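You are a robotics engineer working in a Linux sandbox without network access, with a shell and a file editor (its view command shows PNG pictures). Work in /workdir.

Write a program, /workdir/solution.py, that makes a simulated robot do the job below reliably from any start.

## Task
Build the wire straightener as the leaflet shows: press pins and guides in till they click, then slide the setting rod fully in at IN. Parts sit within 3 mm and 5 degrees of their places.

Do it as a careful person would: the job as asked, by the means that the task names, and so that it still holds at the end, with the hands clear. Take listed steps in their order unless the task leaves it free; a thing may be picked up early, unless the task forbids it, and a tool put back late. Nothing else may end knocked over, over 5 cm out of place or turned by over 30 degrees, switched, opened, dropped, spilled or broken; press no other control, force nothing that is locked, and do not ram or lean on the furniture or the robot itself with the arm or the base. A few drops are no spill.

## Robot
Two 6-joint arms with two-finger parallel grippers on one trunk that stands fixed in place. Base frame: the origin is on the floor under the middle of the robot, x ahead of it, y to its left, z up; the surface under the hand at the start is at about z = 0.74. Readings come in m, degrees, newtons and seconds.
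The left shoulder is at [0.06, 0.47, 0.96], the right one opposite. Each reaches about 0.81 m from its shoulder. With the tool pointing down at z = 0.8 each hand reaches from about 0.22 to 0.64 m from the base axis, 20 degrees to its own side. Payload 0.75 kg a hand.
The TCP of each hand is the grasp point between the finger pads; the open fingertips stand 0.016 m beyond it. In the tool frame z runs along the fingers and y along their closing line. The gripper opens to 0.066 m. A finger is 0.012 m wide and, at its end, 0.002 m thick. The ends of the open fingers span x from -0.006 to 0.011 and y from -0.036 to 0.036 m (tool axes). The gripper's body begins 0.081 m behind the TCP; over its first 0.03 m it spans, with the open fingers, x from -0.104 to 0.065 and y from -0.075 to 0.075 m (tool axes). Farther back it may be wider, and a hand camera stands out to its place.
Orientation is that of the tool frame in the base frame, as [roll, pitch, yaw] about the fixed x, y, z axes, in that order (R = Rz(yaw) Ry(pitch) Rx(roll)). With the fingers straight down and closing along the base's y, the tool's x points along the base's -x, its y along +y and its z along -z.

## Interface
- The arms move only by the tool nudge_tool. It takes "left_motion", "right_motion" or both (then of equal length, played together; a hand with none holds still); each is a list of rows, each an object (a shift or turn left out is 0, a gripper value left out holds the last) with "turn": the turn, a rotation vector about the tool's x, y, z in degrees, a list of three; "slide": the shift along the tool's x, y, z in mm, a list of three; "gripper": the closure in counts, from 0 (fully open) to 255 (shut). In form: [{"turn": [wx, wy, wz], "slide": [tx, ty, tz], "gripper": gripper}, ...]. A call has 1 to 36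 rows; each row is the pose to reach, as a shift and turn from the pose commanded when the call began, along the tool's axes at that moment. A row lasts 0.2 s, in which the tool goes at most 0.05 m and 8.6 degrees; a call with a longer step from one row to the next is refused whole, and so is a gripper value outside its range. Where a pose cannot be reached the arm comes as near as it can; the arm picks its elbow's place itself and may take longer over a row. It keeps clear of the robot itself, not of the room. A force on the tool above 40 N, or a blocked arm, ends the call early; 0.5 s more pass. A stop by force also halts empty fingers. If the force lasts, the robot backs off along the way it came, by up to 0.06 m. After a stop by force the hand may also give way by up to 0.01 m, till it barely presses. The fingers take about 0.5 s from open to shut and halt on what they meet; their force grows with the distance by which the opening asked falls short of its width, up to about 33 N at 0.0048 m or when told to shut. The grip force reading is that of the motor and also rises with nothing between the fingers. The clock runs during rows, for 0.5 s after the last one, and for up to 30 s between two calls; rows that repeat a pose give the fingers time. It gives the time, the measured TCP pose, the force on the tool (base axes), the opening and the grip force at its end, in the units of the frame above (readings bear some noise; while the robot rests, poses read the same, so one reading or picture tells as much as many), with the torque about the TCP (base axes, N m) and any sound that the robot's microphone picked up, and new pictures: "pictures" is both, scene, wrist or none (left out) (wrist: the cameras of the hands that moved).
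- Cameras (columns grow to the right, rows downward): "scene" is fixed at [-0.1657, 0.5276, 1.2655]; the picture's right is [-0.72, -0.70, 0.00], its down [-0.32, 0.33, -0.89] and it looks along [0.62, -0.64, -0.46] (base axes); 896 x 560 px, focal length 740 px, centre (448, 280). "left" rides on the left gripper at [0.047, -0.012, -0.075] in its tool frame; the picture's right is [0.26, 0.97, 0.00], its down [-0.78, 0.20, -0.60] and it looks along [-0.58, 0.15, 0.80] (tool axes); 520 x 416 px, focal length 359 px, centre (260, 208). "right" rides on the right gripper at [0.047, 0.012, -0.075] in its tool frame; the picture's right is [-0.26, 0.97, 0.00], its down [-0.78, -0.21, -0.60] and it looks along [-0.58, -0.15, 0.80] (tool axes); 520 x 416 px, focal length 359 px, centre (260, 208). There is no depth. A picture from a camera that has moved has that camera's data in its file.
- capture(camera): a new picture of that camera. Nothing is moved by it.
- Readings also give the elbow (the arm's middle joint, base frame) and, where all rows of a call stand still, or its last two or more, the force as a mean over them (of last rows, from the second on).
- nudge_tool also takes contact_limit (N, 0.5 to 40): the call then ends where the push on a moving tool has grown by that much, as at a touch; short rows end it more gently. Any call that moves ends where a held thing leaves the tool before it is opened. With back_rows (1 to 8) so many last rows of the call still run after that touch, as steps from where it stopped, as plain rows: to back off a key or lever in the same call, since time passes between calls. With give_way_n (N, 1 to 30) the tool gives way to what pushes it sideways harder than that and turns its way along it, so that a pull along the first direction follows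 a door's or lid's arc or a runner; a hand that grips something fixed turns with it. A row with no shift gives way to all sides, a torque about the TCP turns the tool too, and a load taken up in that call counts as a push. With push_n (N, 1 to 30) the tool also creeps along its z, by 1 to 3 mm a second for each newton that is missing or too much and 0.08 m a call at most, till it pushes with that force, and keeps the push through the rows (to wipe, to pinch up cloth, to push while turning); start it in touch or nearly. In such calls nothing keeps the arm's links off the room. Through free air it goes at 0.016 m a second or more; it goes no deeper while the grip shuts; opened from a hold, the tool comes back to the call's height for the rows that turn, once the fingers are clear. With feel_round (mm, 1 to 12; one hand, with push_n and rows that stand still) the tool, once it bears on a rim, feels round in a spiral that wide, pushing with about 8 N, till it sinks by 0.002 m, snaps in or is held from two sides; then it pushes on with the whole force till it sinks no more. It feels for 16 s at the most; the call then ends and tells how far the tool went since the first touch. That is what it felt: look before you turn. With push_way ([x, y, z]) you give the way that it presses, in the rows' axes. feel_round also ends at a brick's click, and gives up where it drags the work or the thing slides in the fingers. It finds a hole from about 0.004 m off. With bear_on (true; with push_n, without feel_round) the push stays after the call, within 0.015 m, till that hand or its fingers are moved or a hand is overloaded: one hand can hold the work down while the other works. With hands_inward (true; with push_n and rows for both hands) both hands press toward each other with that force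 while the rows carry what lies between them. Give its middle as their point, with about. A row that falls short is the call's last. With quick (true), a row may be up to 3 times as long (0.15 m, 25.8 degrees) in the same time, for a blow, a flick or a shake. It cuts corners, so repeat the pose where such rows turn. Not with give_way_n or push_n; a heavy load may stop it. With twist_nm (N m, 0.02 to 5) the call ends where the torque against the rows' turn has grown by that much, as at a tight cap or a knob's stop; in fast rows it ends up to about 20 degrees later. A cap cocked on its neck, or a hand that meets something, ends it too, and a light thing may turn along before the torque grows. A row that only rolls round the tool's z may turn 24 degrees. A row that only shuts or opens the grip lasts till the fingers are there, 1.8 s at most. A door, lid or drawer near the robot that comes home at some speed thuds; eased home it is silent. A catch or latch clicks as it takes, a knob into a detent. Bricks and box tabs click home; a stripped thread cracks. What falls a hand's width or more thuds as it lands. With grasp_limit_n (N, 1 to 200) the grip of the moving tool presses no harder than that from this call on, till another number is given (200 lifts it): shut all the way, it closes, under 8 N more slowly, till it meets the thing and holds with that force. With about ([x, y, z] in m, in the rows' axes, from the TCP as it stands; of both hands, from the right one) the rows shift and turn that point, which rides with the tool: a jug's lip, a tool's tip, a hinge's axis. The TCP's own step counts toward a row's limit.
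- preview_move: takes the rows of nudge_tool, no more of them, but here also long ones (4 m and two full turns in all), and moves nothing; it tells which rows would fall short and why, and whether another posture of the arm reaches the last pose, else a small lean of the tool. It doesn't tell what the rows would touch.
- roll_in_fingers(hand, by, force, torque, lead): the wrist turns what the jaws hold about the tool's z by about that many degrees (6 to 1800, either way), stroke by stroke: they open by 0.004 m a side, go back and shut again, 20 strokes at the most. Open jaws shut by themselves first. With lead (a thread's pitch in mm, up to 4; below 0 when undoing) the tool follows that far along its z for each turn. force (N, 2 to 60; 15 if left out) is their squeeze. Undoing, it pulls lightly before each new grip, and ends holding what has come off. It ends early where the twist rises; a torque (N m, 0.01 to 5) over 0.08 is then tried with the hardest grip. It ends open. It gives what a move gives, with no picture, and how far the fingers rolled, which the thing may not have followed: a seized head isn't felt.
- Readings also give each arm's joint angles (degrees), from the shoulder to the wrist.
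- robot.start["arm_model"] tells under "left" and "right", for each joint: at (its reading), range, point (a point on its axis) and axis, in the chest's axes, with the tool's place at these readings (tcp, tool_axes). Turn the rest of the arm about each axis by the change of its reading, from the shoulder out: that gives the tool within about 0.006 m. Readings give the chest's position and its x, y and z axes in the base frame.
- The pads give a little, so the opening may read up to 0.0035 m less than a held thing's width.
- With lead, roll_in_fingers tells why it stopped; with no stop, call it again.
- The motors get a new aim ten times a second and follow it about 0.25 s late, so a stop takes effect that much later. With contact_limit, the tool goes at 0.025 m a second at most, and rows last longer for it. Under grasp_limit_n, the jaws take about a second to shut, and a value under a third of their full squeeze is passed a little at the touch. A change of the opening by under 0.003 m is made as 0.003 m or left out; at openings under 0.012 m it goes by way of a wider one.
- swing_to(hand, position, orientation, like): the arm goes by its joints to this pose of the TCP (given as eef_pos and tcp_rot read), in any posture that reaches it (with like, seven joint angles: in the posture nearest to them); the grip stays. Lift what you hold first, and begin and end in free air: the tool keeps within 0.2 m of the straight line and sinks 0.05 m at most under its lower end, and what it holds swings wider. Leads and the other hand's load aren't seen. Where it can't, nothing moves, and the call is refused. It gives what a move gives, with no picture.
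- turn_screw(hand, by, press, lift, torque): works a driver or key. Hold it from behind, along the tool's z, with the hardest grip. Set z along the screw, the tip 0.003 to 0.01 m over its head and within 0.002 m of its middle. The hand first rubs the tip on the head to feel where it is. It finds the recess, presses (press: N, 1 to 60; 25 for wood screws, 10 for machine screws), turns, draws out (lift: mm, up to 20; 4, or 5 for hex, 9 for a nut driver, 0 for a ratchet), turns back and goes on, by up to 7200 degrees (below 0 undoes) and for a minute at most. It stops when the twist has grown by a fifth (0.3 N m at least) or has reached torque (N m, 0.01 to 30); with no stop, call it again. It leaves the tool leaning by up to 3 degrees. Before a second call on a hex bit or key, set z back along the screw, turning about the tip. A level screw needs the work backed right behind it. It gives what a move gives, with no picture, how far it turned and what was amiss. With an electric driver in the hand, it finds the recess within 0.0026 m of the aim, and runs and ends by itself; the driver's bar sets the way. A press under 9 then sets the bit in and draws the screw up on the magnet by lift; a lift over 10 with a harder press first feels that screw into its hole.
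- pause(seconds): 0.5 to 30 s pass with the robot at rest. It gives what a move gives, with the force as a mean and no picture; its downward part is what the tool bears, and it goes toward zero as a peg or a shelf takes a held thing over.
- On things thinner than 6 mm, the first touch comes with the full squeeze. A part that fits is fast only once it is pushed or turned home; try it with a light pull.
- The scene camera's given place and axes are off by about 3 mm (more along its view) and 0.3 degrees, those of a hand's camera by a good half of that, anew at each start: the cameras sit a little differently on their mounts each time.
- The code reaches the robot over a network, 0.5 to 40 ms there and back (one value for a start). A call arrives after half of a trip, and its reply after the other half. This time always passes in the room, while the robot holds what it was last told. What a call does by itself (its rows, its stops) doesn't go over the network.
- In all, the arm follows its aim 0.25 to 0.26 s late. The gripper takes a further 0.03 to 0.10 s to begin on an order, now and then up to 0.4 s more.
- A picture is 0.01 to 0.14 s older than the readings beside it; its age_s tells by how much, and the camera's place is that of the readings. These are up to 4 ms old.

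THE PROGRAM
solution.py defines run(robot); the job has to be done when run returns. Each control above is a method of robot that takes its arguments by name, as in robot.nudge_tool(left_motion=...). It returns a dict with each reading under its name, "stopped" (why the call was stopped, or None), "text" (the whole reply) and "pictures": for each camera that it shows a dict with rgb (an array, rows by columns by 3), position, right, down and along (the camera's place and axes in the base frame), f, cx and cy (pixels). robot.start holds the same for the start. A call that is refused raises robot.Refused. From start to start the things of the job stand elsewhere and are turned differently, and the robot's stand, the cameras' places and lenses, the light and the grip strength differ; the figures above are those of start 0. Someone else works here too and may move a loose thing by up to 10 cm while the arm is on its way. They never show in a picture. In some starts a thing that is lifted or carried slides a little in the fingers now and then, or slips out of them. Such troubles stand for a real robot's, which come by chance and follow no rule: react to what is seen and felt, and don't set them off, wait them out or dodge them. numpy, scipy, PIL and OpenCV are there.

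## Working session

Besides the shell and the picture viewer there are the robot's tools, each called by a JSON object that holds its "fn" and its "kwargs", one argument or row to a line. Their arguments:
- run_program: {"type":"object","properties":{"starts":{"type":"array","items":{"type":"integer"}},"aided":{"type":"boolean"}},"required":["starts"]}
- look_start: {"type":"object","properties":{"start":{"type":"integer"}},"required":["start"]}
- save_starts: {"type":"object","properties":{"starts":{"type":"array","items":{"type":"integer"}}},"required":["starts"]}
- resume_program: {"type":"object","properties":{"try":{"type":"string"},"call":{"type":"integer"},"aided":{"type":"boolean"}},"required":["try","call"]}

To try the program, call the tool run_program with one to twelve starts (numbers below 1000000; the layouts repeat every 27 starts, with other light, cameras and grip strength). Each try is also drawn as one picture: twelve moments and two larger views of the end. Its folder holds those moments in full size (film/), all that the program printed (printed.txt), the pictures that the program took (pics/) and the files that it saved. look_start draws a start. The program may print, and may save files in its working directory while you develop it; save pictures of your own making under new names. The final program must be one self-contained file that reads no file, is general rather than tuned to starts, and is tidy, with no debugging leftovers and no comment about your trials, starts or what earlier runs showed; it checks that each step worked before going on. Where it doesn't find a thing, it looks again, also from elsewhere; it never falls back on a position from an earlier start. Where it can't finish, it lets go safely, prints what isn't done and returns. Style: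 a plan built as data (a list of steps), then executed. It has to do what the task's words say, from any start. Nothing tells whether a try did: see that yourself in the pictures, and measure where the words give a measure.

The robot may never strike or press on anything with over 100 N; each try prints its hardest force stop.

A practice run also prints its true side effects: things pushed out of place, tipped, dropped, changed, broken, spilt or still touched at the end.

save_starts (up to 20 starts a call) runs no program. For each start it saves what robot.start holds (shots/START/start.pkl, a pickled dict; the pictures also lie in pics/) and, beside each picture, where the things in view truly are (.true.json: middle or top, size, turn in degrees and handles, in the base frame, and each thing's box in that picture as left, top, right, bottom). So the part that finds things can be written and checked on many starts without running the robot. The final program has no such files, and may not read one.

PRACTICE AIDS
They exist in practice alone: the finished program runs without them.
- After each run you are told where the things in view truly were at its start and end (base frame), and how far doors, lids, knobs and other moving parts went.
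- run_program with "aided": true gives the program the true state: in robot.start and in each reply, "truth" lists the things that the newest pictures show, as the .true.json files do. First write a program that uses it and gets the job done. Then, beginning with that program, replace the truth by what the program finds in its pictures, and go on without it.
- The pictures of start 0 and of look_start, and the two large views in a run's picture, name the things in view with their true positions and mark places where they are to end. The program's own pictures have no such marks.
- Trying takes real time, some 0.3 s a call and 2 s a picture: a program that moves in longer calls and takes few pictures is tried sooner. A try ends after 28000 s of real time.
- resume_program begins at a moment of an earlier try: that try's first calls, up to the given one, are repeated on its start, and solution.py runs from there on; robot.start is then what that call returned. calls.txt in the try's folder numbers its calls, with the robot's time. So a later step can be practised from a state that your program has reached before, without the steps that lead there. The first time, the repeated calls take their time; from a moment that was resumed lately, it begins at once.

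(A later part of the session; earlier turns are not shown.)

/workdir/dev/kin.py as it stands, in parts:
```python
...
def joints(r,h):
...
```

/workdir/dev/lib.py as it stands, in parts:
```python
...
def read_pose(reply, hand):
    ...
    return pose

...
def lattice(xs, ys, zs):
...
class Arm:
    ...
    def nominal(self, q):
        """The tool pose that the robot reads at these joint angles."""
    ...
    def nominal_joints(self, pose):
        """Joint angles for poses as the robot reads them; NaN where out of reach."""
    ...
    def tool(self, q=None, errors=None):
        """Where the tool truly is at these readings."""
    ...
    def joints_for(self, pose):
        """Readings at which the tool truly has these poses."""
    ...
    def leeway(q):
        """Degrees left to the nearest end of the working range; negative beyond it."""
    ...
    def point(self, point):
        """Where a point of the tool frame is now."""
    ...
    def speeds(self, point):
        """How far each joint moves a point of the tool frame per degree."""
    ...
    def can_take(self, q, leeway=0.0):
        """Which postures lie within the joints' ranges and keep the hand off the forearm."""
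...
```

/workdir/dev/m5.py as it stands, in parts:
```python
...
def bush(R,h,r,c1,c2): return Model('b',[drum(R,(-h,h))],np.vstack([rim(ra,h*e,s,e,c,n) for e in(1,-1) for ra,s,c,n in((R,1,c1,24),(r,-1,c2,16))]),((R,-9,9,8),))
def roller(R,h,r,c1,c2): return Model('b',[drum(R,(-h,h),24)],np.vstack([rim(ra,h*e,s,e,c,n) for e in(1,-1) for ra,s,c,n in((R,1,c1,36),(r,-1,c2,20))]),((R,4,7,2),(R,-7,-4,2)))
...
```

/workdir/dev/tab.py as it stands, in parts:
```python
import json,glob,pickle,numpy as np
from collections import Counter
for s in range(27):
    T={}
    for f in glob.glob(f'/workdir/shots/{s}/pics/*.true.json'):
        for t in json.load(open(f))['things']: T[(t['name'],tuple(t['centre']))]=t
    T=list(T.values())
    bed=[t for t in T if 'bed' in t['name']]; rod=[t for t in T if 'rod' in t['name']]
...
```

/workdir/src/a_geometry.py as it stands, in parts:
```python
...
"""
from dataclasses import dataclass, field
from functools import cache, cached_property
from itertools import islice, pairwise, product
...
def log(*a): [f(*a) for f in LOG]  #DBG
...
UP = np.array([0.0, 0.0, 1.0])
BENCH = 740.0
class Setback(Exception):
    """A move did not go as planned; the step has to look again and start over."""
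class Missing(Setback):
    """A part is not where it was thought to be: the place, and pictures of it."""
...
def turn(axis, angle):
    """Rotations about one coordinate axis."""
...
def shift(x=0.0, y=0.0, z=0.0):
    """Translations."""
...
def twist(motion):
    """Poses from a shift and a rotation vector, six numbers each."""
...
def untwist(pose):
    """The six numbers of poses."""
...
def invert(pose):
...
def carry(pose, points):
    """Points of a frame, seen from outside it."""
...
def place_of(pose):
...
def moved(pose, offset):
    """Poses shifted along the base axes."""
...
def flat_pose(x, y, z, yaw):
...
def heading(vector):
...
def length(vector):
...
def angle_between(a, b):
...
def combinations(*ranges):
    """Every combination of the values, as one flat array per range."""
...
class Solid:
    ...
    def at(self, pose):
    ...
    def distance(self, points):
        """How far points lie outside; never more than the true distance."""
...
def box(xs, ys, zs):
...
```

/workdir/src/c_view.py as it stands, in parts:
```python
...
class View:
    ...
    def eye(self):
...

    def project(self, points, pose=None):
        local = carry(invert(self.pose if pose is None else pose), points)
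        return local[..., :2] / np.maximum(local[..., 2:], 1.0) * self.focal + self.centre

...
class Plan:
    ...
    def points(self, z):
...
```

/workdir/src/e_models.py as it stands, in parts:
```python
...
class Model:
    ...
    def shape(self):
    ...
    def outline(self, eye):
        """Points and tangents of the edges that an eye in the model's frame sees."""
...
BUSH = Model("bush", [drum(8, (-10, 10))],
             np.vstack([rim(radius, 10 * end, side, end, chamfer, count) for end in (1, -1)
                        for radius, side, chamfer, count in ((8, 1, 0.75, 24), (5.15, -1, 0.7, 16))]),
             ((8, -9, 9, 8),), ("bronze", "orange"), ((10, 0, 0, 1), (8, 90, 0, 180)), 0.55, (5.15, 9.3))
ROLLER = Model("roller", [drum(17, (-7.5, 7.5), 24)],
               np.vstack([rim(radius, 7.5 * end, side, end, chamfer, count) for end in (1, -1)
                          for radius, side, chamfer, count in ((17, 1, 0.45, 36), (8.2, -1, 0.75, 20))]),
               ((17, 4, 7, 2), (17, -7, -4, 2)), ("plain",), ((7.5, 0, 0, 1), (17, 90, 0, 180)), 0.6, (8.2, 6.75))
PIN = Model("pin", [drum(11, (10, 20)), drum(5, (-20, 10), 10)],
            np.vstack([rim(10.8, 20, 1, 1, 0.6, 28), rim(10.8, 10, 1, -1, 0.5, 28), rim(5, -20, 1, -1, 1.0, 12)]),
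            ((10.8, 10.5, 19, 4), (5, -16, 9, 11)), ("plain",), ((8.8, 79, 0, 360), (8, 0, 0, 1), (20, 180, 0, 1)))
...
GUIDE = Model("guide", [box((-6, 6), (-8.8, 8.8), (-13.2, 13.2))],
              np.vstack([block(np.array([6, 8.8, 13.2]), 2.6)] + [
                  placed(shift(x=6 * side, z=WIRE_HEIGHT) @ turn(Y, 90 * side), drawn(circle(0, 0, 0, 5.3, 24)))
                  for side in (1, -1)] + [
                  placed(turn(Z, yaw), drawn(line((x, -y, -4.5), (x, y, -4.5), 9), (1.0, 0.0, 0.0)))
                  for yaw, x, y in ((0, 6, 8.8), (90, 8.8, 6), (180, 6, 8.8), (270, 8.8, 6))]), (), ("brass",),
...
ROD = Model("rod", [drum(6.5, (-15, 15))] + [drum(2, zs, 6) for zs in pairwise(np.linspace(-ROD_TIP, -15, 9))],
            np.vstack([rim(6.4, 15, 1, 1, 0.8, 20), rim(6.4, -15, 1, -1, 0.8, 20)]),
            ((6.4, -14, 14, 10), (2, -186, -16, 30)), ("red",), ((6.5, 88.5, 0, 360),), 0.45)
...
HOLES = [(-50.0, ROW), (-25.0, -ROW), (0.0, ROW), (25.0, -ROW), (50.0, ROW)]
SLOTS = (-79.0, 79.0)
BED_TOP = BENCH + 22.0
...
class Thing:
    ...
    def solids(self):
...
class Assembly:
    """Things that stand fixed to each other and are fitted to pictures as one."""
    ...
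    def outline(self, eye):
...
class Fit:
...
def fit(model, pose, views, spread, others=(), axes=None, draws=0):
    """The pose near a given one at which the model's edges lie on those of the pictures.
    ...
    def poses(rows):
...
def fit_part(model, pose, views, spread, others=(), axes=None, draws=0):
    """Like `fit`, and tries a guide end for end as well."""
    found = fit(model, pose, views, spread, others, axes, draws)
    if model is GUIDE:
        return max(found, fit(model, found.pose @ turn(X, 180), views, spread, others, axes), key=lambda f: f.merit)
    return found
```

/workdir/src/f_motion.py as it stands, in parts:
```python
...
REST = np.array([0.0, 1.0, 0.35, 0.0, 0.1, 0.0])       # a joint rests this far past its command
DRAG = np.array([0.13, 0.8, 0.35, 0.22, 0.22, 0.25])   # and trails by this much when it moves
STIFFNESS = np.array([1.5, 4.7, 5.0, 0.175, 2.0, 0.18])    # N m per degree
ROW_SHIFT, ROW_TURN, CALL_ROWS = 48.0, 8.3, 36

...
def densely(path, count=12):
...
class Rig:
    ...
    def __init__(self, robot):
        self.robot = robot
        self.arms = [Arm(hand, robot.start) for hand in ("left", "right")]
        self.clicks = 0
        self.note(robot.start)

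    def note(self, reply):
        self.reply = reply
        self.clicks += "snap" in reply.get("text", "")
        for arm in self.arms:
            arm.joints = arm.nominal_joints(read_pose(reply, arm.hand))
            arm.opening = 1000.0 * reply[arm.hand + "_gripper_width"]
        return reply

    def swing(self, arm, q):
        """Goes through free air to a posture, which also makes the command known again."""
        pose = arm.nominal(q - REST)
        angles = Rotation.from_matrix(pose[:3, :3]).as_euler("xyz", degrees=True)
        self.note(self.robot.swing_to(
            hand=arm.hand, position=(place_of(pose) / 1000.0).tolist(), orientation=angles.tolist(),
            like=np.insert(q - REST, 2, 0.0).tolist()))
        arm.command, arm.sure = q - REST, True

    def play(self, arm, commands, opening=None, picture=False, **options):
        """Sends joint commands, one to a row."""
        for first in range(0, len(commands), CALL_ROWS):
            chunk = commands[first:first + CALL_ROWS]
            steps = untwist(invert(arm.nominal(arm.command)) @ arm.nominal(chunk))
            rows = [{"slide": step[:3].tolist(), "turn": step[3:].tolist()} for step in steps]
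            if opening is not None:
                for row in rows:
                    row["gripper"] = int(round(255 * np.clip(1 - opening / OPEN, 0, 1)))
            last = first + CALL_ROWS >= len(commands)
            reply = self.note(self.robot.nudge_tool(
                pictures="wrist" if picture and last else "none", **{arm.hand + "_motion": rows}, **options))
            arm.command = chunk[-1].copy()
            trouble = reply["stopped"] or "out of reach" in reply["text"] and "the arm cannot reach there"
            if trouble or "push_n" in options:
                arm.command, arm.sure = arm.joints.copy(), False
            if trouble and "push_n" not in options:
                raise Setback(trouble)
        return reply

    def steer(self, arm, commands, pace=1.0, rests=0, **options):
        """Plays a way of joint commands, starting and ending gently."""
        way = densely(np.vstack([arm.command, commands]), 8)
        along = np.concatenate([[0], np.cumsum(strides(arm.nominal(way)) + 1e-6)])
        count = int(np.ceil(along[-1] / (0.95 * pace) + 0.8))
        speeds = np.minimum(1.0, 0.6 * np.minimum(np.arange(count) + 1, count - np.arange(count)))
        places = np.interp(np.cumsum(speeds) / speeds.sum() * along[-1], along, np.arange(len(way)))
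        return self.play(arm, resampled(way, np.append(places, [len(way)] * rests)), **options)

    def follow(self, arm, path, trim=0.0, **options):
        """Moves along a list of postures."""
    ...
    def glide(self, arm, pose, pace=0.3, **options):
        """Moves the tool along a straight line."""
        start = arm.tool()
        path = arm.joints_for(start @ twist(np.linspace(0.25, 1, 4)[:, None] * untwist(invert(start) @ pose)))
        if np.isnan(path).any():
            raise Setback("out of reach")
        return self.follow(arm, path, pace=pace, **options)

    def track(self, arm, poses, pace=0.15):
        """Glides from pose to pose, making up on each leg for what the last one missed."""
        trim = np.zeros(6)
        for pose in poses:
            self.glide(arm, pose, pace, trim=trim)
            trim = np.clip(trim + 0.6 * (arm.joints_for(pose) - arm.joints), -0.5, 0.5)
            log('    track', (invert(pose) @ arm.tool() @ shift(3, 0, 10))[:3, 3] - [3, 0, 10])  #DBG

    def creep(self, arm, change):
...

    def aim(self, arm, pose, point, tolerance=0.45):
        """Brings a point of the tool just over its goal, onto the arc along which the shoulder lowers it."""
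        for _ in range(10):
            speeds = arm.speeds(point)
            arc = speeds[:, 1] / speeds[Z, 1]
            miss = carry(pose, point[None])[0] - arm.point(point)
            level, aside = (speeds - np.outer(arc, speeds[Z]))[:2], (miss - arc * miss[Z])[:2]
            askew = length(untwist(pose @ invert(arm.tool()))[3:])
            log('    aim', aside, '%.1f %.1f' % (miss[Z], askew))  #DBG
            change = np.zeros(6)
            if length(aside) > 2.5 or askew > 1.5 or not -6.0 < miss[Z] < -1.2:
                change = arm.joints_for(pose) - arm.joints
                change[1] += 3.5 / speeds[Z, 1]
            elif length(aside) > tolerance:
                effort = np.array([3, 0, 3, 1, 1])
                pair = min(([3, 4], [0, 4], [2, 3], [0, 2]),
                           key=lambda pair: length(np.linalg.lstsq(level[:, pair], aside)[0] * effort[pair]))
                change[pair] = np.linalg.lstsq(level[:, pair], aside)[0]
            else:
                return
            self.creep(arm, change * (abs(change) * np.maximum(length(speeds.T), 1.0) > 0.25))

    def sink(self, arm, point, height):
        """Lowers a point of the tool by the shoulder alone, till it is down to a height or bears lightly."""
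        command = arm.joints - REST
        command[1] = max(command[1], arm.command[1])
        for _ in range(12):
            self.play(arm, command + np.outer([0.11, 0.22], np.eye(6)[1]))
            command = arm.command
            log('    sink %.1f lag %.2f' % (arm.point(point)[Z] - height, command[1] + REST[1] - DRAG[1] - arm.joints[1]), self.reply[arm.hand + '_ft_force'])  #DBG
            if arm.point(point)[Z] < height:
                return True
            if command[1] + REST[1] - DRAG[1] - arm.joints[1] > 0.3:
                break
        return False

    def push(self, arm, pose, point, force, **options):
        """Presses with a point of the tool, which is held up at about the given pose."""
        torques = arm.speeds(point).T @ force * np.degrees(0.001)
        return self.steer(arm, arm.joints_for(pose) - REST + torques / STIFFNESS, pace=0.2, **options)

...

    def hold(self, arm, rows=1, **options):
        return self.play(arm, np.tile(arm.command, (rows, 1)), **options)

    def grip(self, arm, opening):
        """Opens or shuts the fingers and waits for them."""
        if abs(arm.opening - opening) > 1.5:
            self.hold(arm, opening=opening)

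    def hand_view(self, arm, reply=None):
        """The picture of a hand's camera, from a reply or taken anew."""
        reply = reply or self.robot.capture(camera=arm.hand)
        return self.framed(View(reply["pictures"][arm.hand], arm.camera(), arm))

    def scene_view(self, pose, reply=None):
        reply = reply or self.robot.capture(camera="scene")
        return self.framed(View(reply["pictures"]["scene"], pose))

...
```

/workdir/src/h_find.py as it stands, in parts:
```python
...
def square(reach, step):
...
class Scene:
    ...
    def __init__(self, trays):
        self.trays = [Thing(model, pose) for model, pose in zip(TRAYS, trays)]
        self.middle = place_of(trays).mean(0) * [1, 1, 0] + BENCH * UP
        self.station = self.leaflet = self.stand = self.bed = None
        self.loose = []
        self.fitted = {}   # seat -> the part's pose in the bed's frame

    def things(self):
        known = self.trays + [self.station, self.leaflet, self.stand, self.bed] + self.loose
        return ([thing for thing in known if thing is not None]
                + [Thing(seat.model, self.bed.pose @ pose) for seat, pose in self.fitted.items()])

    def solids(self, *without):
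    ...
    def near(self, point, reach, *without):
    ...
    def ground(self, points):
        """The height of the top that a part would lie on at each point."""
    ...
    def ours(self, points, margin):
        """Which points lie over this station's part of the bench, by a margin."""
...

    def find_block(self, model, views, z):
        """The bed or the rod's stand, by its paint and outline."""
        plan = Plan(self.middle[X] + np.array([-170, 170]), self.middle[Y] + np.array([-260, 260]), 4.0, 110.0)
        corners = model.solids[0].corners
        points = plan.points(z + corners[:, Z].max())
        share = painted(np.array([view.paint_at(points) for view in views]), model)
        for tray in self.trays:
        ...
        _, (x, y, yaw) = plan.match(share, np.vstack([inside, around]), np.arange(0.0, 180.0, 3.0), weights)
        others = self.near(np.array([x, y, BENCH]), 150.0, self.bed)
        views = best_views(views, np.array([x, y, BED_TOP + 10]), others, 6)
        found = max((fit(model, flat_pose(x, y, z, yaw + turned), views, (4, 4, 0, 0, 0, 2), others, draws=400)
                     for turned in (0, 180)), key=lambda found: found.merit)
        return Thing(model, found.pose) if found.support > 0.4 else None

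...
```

```bash
cd /workdir; cp -r src dbg/src_v1; python - <<'E'
def sub(p,*pairs):
    s=open(p).read()
    for a,b in pairs:
        assert s.count(a)==1,(p,a,s.count(a)); s=s.replace(a,b)
    open(p,'w').write(s)
sub('src/a_geometry.py',('''from dataclasses import dataclass, field
''','''from collections import Counter
from collections.abc import Callable
from contextlib import suppress
from copy import copy
from dataclasses import dataclass
'''))
sub('src/c_view.py',('''    def project(self, points, pose=None):''','''    def shifted(self, correction):
        """The same picture with its camera moved."""
        view = copy(self)
        view.pose, view.blockers = correction @ self.pose, [solid.at(correction) for solid in self.blockers]
        return view

    def project(self, points, pose=None):'''))
sub('src/e_models.py',('''        return max(found, fit(model, found.pose @ turn(X, 180), views, spread, others, axes), key=lambda f: f.merit)
    return found''','''        flipped = fit(model, found.pose @ turn(X, 180), views, spread, others, axes)
        return flipped if flipped.merit > found.merit + 0.2 else found
    return found'''))
s=open('src/f_motion.py').read()
a=s.index('    def note(self'); b=s.index('    def steer(self')
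s=s[:a]+'''    def note(self, reply):
        self.reply = reply
        self.clicks += "snap" in reply.get("text", "")
        for arm in self.arms:
            arm.joints = arm.nominal_joints(read_pose(reply, arm.hand))
            arm.opening = 1000.0 * reply[arm.hand + "_gripper_width"]
        return reply

    def call(self, control, **arguments):
        try:
            return self.note(control(**arguments))
        except self.robot.Refused as refusal:
            raise Setback(str(refusal)) from refusal

    def swing(self, arm, q):
        """Goes through free air to a posture, which also makes the command known again."""
        pose = arm.nominal(q - REST)
        angles = Rotation.from_matrix(pose[:3, :3]).as_euler("xyz", degrees=True)
        self.call(self.robot.swing_to, hand=arm.hand, position=(place_of(pose) / 1000.0).tolist(),
                  orientation=angles.tolist(), like=np.insert(q - REST, 2, 0.0).tolist())
        arm.command, arm.sure = q - REST, True

    def play(self, arm, commands, opening=None, picture=False):
        """Sends joint commands, one to a row."""
        self.working = arm
        for first in range(0, len(commands), CALL_ROWS):
            chunk = commands[first:first + CALL_ROWS]
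            steps = untwist(invert(arm.nominal(arm.command)) @ arm.nominal(chunk))
            rows = [{"slide": step[:3].tolist(), "turn": step[3:].tolist()} for step in steps]
            if opening is not None:
                for row in rows:
                    row["gripper"] = int(round(255 * np.clip(1 - opening / OPEN, 0, 1)))
            pictures = "wrist" if picture and first + CALL_ROWS >= len(commands) else "none"
            reply = self.call(self.robot.nudge_tool, pictures=pictures, **{arm.hand + "_motion": rows})
            if reply["stopped"] or "out of reach" in reply["text"]:
                arm.command, arm.sure = arm.joints.copy(), False
                raise Setback(reply["stopped"] or "the %s arm fell short" % arm.hand)
            arm.command = chunk[-1].copy()
        return reply

'''+s[b:]
a=s.index('    def push(self'); b=s.index('    def hold(self')
s=s[:a]+'''    def push(self, arm, pose, point, force):
        """Presses down with a point of the tool, which is held up at about the given pose."""
        q, lower = arm.joints_for(moved(pose, np.outer([0, -8], UP)))
        torques = -force * arm.speeds(point)[Z] * np.degrees(0.001)
        self.steer(arm, q - REST + torques / STIFFNESS + 0.8 * DRAG * np.clip((lower - q) / 0.4, -1, 1), pace=0.2)

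    def bear_down(self, arm, pose, point, depth, forces):
        """Takes a point of the tool straight down from a pose, harder as it stalls; gives how far it sank.

        Ends at the depth, at a click, or where the point slides off to one side.
        """
        start, clicks, forces = carry(pose, point[None])[0], self.clicks, list(forces)
        gone = arm.point(point) - start
        while forces and 0.5 - gone[Z] < depth and length(gone[:2]) < 6.0 and self.clicks == clicks:
            self.push(arm, moved(pose, max(gone[Z] - 3.0, -depth) * UP), point, forces[0])
            before, gone = gone, arm.point(point) - start
            log('    bear', forces[0], gone, self.reply[arm.hand + '_ft_force'])  #DBG
            if before[Z] - gone[Z] < 0.8:
                forces.pop(0)
        return -gone[Z]

    def relax(self, arm):
        """Takes the strain out of the joints, so that the hand stays put when it lets go."""
        self.steer(arm, arm.joints - REST + 0.3 * DRAG * np.eye(6)[1])

'''+s[b:]
open('src/f_motion.py','w').write(s)
sub('src/f_motion.py',('''        self.clicks = 0
''','''        self.working = self.arms[0]   # the arm that moved last
        self.clicks = 0
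'''),
('''        way = densely(np.vstack([arm.command, commands]), 8)
''','''        if np.isnan(commands).any():
            raise Setback("out of reach")
        way = densely(np.vstack([arm.command, commands]), 8)
'''),
('''        if np.isnan(path).any():
            raise Setback("out of reach")
        return self.follow(arm, path, pace=pace, **options)''','''        return self.follow(arm, path, pace=pace, **options)'''),
('''    def track(self, arm, poses, pace=0.15):
        """Glides from pose to pose, making up on each leg for what the last one missed."""
        trim = np.zeros(6)
        for pose in poses:
            self.glide(arm, pose, pace, trim=trim)
            trim = np.clip(trim + 0.6 * (arm.joints_for(pose) - arm.joints), -0.5, 0.5)
''','''    def track(self, arm, poses, trim=0.0):
        """Glides from pose to pose, making up on each leg for what the last one missed; gives that trim."""
        for pose in poses:
            self.glide(arm, pose, 0.15, trim=trim)
            trim = np.clip(trim + 0.6 * (arm.joints_for(pose) - arm.joints), -MOST_TRIM, MOST_TRIM)
'''),
(''' - [3, 0, 10])  #DBG
''',''' - [3, 0, 10], trim, self.reply[arm.hand + '_ft_force'])  #DBG
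        return trim
'''),
('''ROW_SHIFT, ROW_TURN''' +''', CALL_ROWS =''','''MOST_TRIM = np.maximum(1.5 / STIFFNESS, 0.5)
ROW_SHIFT, ROW_TURN, CALL_ROWS ='''),
('tolerance=0.45','tolerance=0.6'),
('''            if arm.point(point)[Z] < height:
                return True
            if command[1] + REST[1] - DRAG[1] - arm.joints[1] > 0.3:
                break
        return False
''','''            if arm.point(point)[Z] < height or command[1] + REST[1] - DRAG[1] - arm.joints[1] > 0.2:
                break
'''),
('''    def hold(self, arm, rows=1, **options):
        return self.play(arm, np.tile(arm.command, (rows, 1)), **options)

''',''),
('self.hold(arm, opening=opening)','self.play(arm, arm.command[None], opening)'),
('''    def hand_view(self, arm, reply=None):
        """The picture of a hand's camera, from a reply or taken anew."""
        reply = reply or self.robot.capture(camera=arm.hand)
''','''    def capture(self, camera):
        reply = self.robot.capture(camera=camera)
        self.clicks += "snap" in reply.get("text", "")
        return reply

    def hand_view(self, arm, reply=None):
        """The picture of a hand's camera, from a reply or taken anew."""
        reply = reply or self.capture(arm.hand)
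'''),
('self.robot.capture(camera="scene")','self.capture("scene")'))
sub('src/h_find.py',('''        self.fitted = {}   # seat -> the part's pose in the bed's frame

    def things(self):
        known = self.trays + [self.station, self.leaflet, self.stand, self.bed] + self.loose
        return ([thing for thing in known if thing is not None]
                + [Thing(seat.model, self.bed.pose @ pose) for seat, pose in self.fitted.items()])
''','''        self.fitted = {}   # seat -> the part that stands in it

    def work(self):
        """The bed with what stands in it."""
        return [self.bed, *self.fitted.values()]

    def things(self):
        known = self.trays + [self.station, self.leaflet, self.stand] + self.work() + self.loose
        return [thing for thing in known if thing is not None]

    def assembly(self):
        return Assembly([Thing(thing.model, invert(self.bed.pose) @ thing.pose) for thing in self.work()])

    def move_bed(self, pose):
        """Puts the bed, level on the bench, and its parts at another place on the map."""
        motion = flat_pose(*place_of(pose)[:2], BED_TOP, heading(pose[:3, X])) @ invert(self.bed.pose)
        for thing in self.work():
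            thing.pose = motion @ thing.pose

    def forget(self, thing):
        self.loose = [other for other in self.loose if other is not thing]
        self.fitted = {seat: other for seat, other in self.fitted.items() if other is not thing}
'''),
('''    def find_block(self, model, views, z):
        """The bed or the rod's stand, by its paint and outline."""''','''    def find_block(self, model, views, z, looks=None):
        """The bed or the rod's stand, by its paint and by its outline, or that of `looks`."""'''),
('''150.0, self.bed)''','''150.0, self.stand, *self.work())'''),
('''        found = max((fit(model, flat_pose(x, y, z, yaw + turned), views, (4, 4, 0, 0, 0, 2), others, draws=400)
                     for turned in (0, 180)), key=lambda found: found.merit)''','''        found = max((fit(looks or model, flat_pose(x, y, z, yaw + turned), views, (4, 4, 0, 0, 0, 2), others, draws=400)
                     for turned in (0, 180)), key=lambda found: found.merit)'''))
E
cat > src/i_grips.py <<'E'


# ------------------------------------------------------------------ seats and grips

@dataclass(eq=False)
class Seat:
    """A place in the bed, which its part enters against the place's z."""
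    model: Model
    pose: np.ndarray
    depth: float          # from where the part first meets the seat
    way: tuple            # distances from home at which the hand holds the part; at the first it lets go
    under: object = None  # the seat that has to be filled before

    @property
    def clicks(self):
        return self.model in (PIN, GUIDE)

    @property
    def lift(self):
        return 20.0 + self.depth * self.pose[Z, Z]


BUSHES = [Seat(BUSH, shift(x, y, 6.0), 4.0, (0.0,)) for x, y in HOLES]
ROLLERS = [Seat(ROLLER, bush.pose @ shift(z=1.5), 16.0, (2.0,), bush) for bush in BUSHES]
PINS = [Seat(PIN, roller.under.pose, 30.0, (9.0,), roller) for roller in ROLLERS]
GUIDES = [Seat(GUIDE, shift(x, 0.0, 3.0), 10.0, (3.5,)) for x in SLOTS]
WIRE_PATH = Seat(ROD, shift(-100.0, 0.0, 7.5) @ turn(Y, -90), 178.0, (0.0, 70.0, 140.0, 212.0))


@dataclass
class Grips:
    """Poses of the tool in a part's frame, and the turns that leave the part looking the same."""
    poses: np.ndarray
    widths: np.ndarray
    worth: np.ndarray
    seating: np.ndarray   # what a grip is worth for setting the part into the bed
    symmetries: np.ndarray


# Where a part may sit on the pads (tool x and z), and what that is worth.
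PAD_PLACES = np.array([(3, 10, 0), (3, 12, -0.6), (3, 13.5, -1.0), (-0.5, 12, -2.5), (6.5, 12, -2.5)])
PAD = np.array([3.0, 0.0, 10.0])
FINGERTIP = lattice((-2.0, 8.5), (-2.0, 2.0), (16.0,))
MAKESHIFT = -1.5   # grips worth less serve only where no better one does
NO = -np.inf
LIFT = 30.0


def pinches(width, frame=np.eye(4), tilts=range(-180, 180, 15), worth=0.0, best=None):
    """Grips that close along the frame's y; with a best tilt they serve for seating too."""
    tilt, place = combinations(tilts, range(len(PAD_PLACES)))
    x, z, firmness = PAD_PLACES[place].T
    seating = np.full(len(tilt), NO) if best is None else worth + firmness - abs(tilt - best) / 25.0
    return [frame @ turn(Y, 180 - tilt) @ shift(-x, 0.0, -z), np.full(len(tilt), width), worth + firmness, seating]


def from_above(width, lowest, frame=np.eye(4), worth=0.0):
    """Grips for seating, which keep the fingertips at a height in the part's frame."""
    poses, *rest = pinches(width, frame, range(-55, 61, 5), worth, 0.0)
    return [shift(z=lowest - carry(poses, FINGERTIP)[..., Z].min(-1)) @ poses, *rest]


def grips(spin, flips, *families):
    spins, flip = combinations(np.arange(0, 360, spin), flips)
    return Grips(*map(np.concatenate, zip(*families)), turn(X, flip) @ turn(Z, spins))


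ACROSS = (-120, -105, -90, -75, 75, 90, 105, 120)
ENDWISE = turn(X, 90)
GRIPS = {
    BUSH: grips(10, (0, 180), from_above(16, -2.5), from_above(16, 2.0, worth=-2),
                pinches(16, tilts=ACROSS), pinches(20, ENDWISE, [0])),
    ROLLER: grips(10, (0, 180), from_above(34, -6.5), pinches(34, tilts=ACROSS),
                  pinches(34, shift(z=5), range(-45, 46, 15), -2), pinches(15, ENDWISE @ shift(z=9), [0])),
    PIN: grips(10, (0,), from_above(21.6, 10.5), pinches(21.6, shift(z=15), ACROSS),
               pinches(10, shift(z=-3), ACROSS + (-135, 135)), pinches(40, ENDWISE, [0]),
               pinches(10, shift(z=15) @ ENDWISE @ shift(z=11.5), [0], -2)),
    GUIDE: grips(180, (0,), pinches(26.4, ENDWISE), *[
        family for width, frame in ((17.6, turn(Z, 0)), (12, turn(Z, 90))) for family in (
            from_above(width, 1.0, frame), from_above(width, 5.0, frame, -2), pinches(width, frame),
            pinches(width, frame @ shift(z=7), worth=-2), pinches(width, frame @ shift(z=-7), worth=-2))]),
    ROD: grips(10, (0,), pinches(13, shift(z=3), range(-75, -34, 5), best=-65.0),
               pinches(13, tilts=range(-135, 136, 15)))}
SKEWS = shift(*PAD) @ twist(np.pad(lattice((0, -18, 18), [0], (0, -18, 18)), ((0, 0), (3, 0)))) @ shift(*-PAD)


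def levelled(model, pose):
    """A round part's pose, spun so that its y is level."""
    if model is GUIDE:
        return pose
    axis = pose[:3, Z]
    return shift(*place_of(pose)) @ turn(Z, heading(axis)) @ turn(Y, angle_between(axis, UP))


def ease(arm, tools, lift):
    """How easily the arm takes each tool pose and lifts from it; NO where it cannot."""
    worth = np.where(tools[..., Z, Z] < -0.45, 3.0, NO)
    for rise in (0.0, lift):
        open_ = worth > NO
        q = arm.joints_for(moved(tools[open_], rise * UP))
        liking = np.minimum(arm.leeway(q) / 4, 3.0 - abs(q[:, 3]) / 40)   # the forearm's roll is soft
        worth[open_] = np.where(arm.can_take(q, 1.5), np.minimum(worth[open_], liking), NO)
    return worth


@dataclass
class Move:
    """One hand takes a part to a pose."""
    worth: float
    arm: Arm
    thing: Thing
    approach: np.ndarray   # the tool in the part's frame as the fingers shut
    held: np.ndarray       # the part in the tool's frame after that
    width: float
    stop: np.ndarray       # where the part is put down on its way; None if it goes into the bed


# ------------------------------------------------------------------ planning

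class Planner:
    """Chooses parts, hands and grips."""

    def __init__(self, arms, scene):
        self.arms, self.scene = arms, scene
        self.least = MAKESHIFT
        self.shunned = []   # arms with tool poses that led to a setback

    def rate(self, arm, tools, widths, obstacles, lift=LIFT):
        """Ease of each tool pose plus the room that the hand has there; NO where it does not fit."""
        worth = ease(arm, tools, lift)
        widths = np.broadcast_to(widths, worth.shape)
        for width in np.unique(widths):
            for rise, extra, least, weight in ((1.5, 4, 1.5, 0.8), (1.5, 12, NO, 0.4), (15, 4, 1.5, 0.2)):
                chosen = (worth > NO) & (widths == width)
                gaps = arm.gaps(moved(tools[chosen], rise * UP), width + extra, obstacles, 5.0)
                worth[chosen] += np.where(gaps > least, weight * np.clip(gaps, 0, 5), NO)
        for pose in (pose for owner, pose in self.shunned if owner is arm):
            worth -= 4.0 * ((length(place_of(tools) - place_of(pose)) < 25)
                            & ((tools[..., :3, :3] * pose[:3, :3]).sum((-1, -2)) > 2.73))
        return worth

    def along(self, arm, way, local, widths, lift):
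        """The worth of tool poses in a part's frame all along a way: its poses, each with the things to ignore."""
        worth = np.full(local.shape[:-2], np.inf)
        widths = np.broadcast_to(widths, worth.shape)
        for pose, *without in way:
            open_ = worth > NO
            worth[open_] = np.minimum(worth[open_], self.rate(
                arm, pose @ local[open_], widths[open_], self.scene.near(place_of(pose), 200.0, *without), lift))
        return worth

    def options(self, arm, model, way, chosen=True, lift=LIFT, skew=np.eye(4), extra=0.0):
        """Each grip's worth on a part that goes a way, and the tool's pose in the part's frame."""
        table = GRIPS[model]
        local = table.symmetries @ table.poses[:, None] @ skew
        chosen = chosen & (table.worth > self.least)
        worth = np.full(local.shape[:2], NO)
        worth[chosen] = self.along(arm, way, local[chosen], table.widths[chosen, None] + extra, lift)
        return worth.max(1), local[np.arange(len(local)), worth.argmax(1)]

    def picks(self, thing):
        """For each arm, the options on a loose part; a guide also squares itself in fingers that come askew."""
        thing.pose = levelled(thing.model, thing.pose)
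        way = [(thing.pose, thing)]
        picks = {arm: self.options(arm, thing.model, way) for arm in self.arms}
        if thing.model is GUIDE and self.least == NO:
            for (arm, (worth, local)), skew in product(picks.items(), SKEWS[1:]):
                other, askew = self.options(arm, GUIDE, way, skew=skew, extra=4.0)
                better = other - 4.0 > worth
                worth[better], local[better] = other[better] - 4.0, askew[better]
        return picks

    def way_into(self, seat):
        return [(self.scene.bed.pose @ seat.pose @ shift(z=left),) for left in seat.way]

    def seatings(self, seat):
        """For each arm, each grip's worth at a seat."""
        table, way = GRIPS[seat.model], self.way_into(seat)
        blocked = seat.model is ROD and ROD.shape.gaps(
            way[0][0] @ shift(z=np.arange(0, seat.way[-1] + 8, 8)), self.scene.solids(*self.scene.work())).min() < 4.0
        return {arm: table.seating + self.options(arm, seat.model, way, (table.seating > NO) & (not blocked), seat.lift)[0]
                for arm in self.arms}

    def direct(self, thing, picks, seatings, stop=None):
        moves, table = [], GRIPS[thing.model]
        for arm, (worth, local) in picks.items():
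            best = np.argmax(worth + seatings[arm])
            moves.append(Move(worth[best] + seatings[arm][best], arm, thing, local[best],
                              invert(table.poses[best]), table.widths[best], stop))
        return max(moves, key=lambda move: move.worth)

    def delivery(self, arm, part, width, way, lift=LIFT):
        """The best turn of a part in hand, of those that leave it the same, for going a way; None if none does."""
        turns = GRIPS[part.model].symmetries
        worth = self.along(arm, way, turns @ invert(part.pose), width, lift)
        return turns[worth.argmax()] if worth.max() > NO else None

    def free_spots(self, *without):
        """Level places with room around them, and how much."""
        scene = self.scene
        spots = scene.middle + lattice(np.arange(-200, 201, 10), np.arange(-300, 301, 10), [0])
        spots[:, Z] = scene.ground(spots)
        room = np.where(scene.ours(spots, 45.0) & np.isin(spots[:, Z], (BENCH, TRAY_TOP))
                        & (scene.ground(spots[:, None] + square(24, 24)) == spots[:, Z:]).all(1), 60.0, 0.0)
        for solid in scene.solids(*without):
            higher = solid.corners[:, Z].max() > spots[:, Z] + 1
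            room[higher] = np.minimum(room[higher], solid.distance(spots[higher] + 10 * UP))
        for socket in carry(scene.trays[1].pose, np.pad(PIN_SOCKETS, ((0, 0), (0, 1)))):
            room[length(spots - socket) < 30] = 0.0
        chosen = []
        for k in np.argsort(-room)[:np.count_nonzero(room > 26)]:
            if (length(spots[chosen] - spots[k]) > 35).all():
                chosen.append(k)
        return spots[chosen], room[chosen]

    def stops(self, model, spots, *without):
        """For each steady way to lie: that pose, level poses at the spots to carry it, and their spots."""
        for height, tilt, roll, period in model.rests:
            if tilt != 180 and (model is not PIN or tilt):
                spot, yaw = combinations(np.arange(len(spots)), np.arange(0, period, 20))
                places = shift(*spots[spot].T) @ turn(Z, yaw)
                rest = shift(z=height) @ turn(Y, tilt) @ turn(Z, roll)
                fits = model.shape.gaps(moved(places @ rest, 3.0 * UP), self.scene.solids(*without), 2.0) > 1.0
                yield rest, places[fits], spot[fits]

    def prospects(self, model, rest, stops, worths):
        """For each stop, roughly the best that some arm makes of it with the grips it may use."""
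        table = GRIPS[model]
        floor = [box((-500, 500), (-500, 500), (-50, 0))]
        best = np.full(len(stops), NO)
        for arm, worth in worths.items():
            kinds, spins = combinations(np.flatnonzero(worth > NO), np.arange(len(table.symmetries)))
            tools = rest @ table.symmetries[spins] @ table.poses[kinds]
            fine = tools[:, Z, Z] < -0.45
            for width in np.unique(table.widths[kinds]):
                chosen = fine & (table.widths[kinds] == width)
                fine[chosen] = arm.gaps(tools[chosen], width + 8, floor, 1.0) > 0.3
            ranked = np.flatnonzero(fine)[np.argsort(-worth[kinds[fine]])]
            ranked = ranked[::1 + len(ranked) * len(stops) // 30000]
            if ranked.size:
                ways = ease(arm, stops[:, None] @ tools[ranked], LIFT) + worth[kinds[ranked]]
                best = np.maximum(best, ways.max(1))
        return best

    def by_way_of_stop(self, thing, picks, seatings=None):
        """The move to a place on the bench, from where the part can be seated if that is asked for."""
        model, table = thing.model, GRIPS[thing.model]
        spots, room = self.free_spots(thing)
        firsts = {arm: worth + table.worth for arm, (worth, _) in picks.items()}
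        stops = []
        for rest, places, spot in self.stops(model, spots, thing):
            worth = self.prospects(model, rest, places, firsts) + room[spot] / 15
            worth -= length(spots[spot] - thing.place) / 200 + 5.0 * (model in (BUSH, ROLLER)) * (rest[Z, Z] < 0.5)
            if seatings is not None:
                fine = worth > NO
                worth[fine] += self.prospects(model, rest, places[fine], seatings)
            for k in np.unique(spot[worth > NO]):
                best = np.argmax(np.where(spot == k, worth, NO))
                stops.append((worth[best], places[best] @ rest))
        moves = []
        for rough, stop in sorted(stops, key=lambda pair: -pair[0])[:12]:
            there = {arm: self.options(arm, model, [(stop, thing)], (firsts[arm] > NO) | (
                seatings is not None and seatings[arm] > NO)) for arm in self.arms}
            move = self.direct(thing, picks, {arm: table.worth + there[arm][0] for arm in self.arms}, stop)
            onward = 0.0 if seatings is None else self.direct(thing, there, seatings).worth
            move.worth = (move.worth + onward + rough) / 3
            moves += [move] if move.worth > NO else []
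            if len(moves) == 3:
                break
        return max(moves, key=lambda move: move.worth, default=None)

    def toward(self, seat):
        """Moves that take a part to a seat: straight there, by one stop, by two."""
        seatings, table = self.seatings(seat), GRIPS[seat.model]
        if max(worth.max() for worth in seatings.values()) == NO:
            return
        picks = {thing: self.picks(thing) for thing in self.scene.loose if thing.model is seat.model}
        move = max((self.direct(thing, picks[thing], seatings) for thing in picks), key=lambda move: move.worth)
        yield move if move.worth > NO else None
        firsts = {thing: max(worth.max() for worth, _ in picks[thing].values()) for thing in picks}
        things = [thing for thing in sorted(picks, key=firsts.get, reverse=True) if firsts[thing] > NO]
        for thing in things:
            yield self.by_way_of_stop(thing, picks[thing], seatings)
        steep = np.where(table.seating > table.worth - 1.85, table.worth, NO)
        for thing in things if self.least == NO else ():
            yield self.by_way_of_stop(thing, picks[thing], dict.fromkeys(self.arms, steep))

    def plan(self, seat):
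        """The next move toward filling a seat, if need be one that takes another part out of the way."""
        wanted = np.array([thing.place for thing in self.scene.loose if thing.model is seat.model])
        if not len(wanted):
            raise Missing(self.scene.bed.place)
        for self.least in (MAKESHIFT, NO):
            move = next(filter(None, self.toward(seat)), None)
            if move:
                return move
        for other in self.scene.loose:
            if other.model not in (seat.model, ROD) and length(wanted - other.place).min() < 70:
                move = self.by_way_of_stop(other, self.picks(other))
                if move:
                    return move
        raise Setback("no grip takes a %s to its seat" % seat.model.name)

    def clearing(self):
        """A move for a part by the bed that no grip could take once the bed has filled up, or None."""
        scene, self.least = self.scene, NO
        for thing in scene.loose:
            if thing.model is not ROD and scene.bed.solids[0].distance(thing.place) < 90:
                picks, fitted = self.picks(thing), scene.fitted
                scene.fitted = {seat: Thing(seat.model, scene.bed.pose @ seat.pose) for seat in BUSHES
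                                + ROLLERS * (thing.model is not BUSH) + PINS * (thing.model in (PIN, GUIDE))}
                hemmed = max(worth.max() for worth, _ in self.picks(thing).values()) == NO
                move = self.by_way_of_stop(thing, picks) if hemmed else None
                scene.fitted = fitted
                if move:
                    return move
        return None

    def any_stop(self, arm, part, width):
        """The nearest pose on the bench in which the hand can leave the part that it holds."""
        spots, _ = self.free_spots()
        as_held = shift(*-place_of(arm.tool() @ part.pose)) @ arm.tool() @ part.pose
        as_held = moved(as_held, -carry(as_held, part.model.shape.points)[:, Z].min() * UP)
        spots = spots[np.argsort(length(spots - arm.point(PAD)))]
        for stops in [places @ rest for rest, places, _ in self.stops(part.model, spots)] + [moved(as_held, spots)]:
            turns = GRIPS[part.model].symmetries
            for stop in stops[(ease(arm, stops[:, None] @ turns @ invert(part.pose), LIFT) > 1.0).any(-1)][:60]:
                if self.delivery(arm, part, width, [(stop,)]) is not None:
                    return stop
        raise Setback("there is no place to put the %s down" % part.model.name)

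    def regrip(self, thing, way):
        """The best grip on a part that stands in the bed, for taking it along a way."""
        table, self.least = GRIPS[thing.model], NO
        picks = {arm: self.options(arm, thing.model, way, table.seating > NO, 20.0) for arm in self.arms}
        return self.direct(thing, picks, dict.fromkeys(self.arms, table.seating))

    def presser(self, thing):
        """The arm, the tool's pose and its point with which the shut fingertips best press on a part."""
        tilt, lean, spin = combinations(np.arange(0, 61, 10), np.arange(0, 360, 20), np.arange(0, 360, 20))
        tools = turn(Z, lean) @ turn(Y, 180 - tilt) @ turn(Z, spin)
        heights = carry(tools, FINGERTIP)[..., Z]
        low = np.exp(heights.min(-1, keepdims=True) - heights)
        tips = low @ FINGERTIP / low.sum(-1, keepdims=True)
        tools = shift(*thing.place + thing.model.shape.points[:, Z].max() * UP) @ tools @ shift(*-tips.T)
        obstacles = self.scene.near(thing.place, 200.0, thing)
        worth = np.array([self.rate(arm, tools, 0.0, obstacles) - tilt / 8
                          - np.nan_to_num(abs(arm.joints_for(tools) - arm.joints).max(-1)) / 100 for arm in self.arms])
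        if worth.max() == NO:
            raise Setback("the %s cannot be pressed" % thing.model.name)
        hand, best = np.unravel_index(worth.argmax(), worth.shape)
        return self.arms[hand], tools[best], tips[best]

    def awkward(self, seat):
        """Whether the bed stands so that a seat is hard to get at."""
        self.least = MAKESHIFT
        return max(worth.max() for worth in self.seatings(seat).values()) < 5.0

    def handy_pose(self):
        """A pose for the bed across the robot's front, in the open between the trays."""
        scene = self.scene
        spots = scene.middle + lattice(np.arange(10, 80, 5), np.arange(-30, 31, 5), [12])
        room = np.min([solid.distance(spots) for thing in scene.trays + [scene.stand, scene.leaflet]
                       for solid in thing.solids], 0)
        x, y, _ = spots[np.argmax(np.minimum(room, 104) + 0.05 * room - 0.1 * spots[:, X])]
        return flat_pose(x, y, BED_TOP, 90 if 20 < heading(scene.bed.pose[:3, X]) < 160 else -90)

    def haul(self):
        """A grip on an end pin and the bed's poses for a stretch toward the handy pose; None if there is none."""
        scene, goal = self.scene, self.handy_pose()
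        motion = untwist(invert(scene.bed.pose) @ goal)
        pins = {scene.fitted[seat]: seat for seat in (PINS[0], PINS[-1])}
        ways = {pin: length(place_of(goal @ seat.pose) - pin.place) for pin, seat in pins.items()}
        for pin in sorted(pins, key=ways.get, reverse=True):
            beds = scene.bed.pose @ twist(np.outer(np.linspace(0.2, 1, 5), motion) * min(1.0, 50.0 / ways[pin]))
            move = self.regrip(pin, [(pin.pose, pin), (beds[-1] @ invert(scene.bed.pose) @ pin.pose, *scene.work())])
            if ways[pin] > 12.0 and move.worth > NO:
                return move, beds
        return None
E
```

```text
(no output)
```

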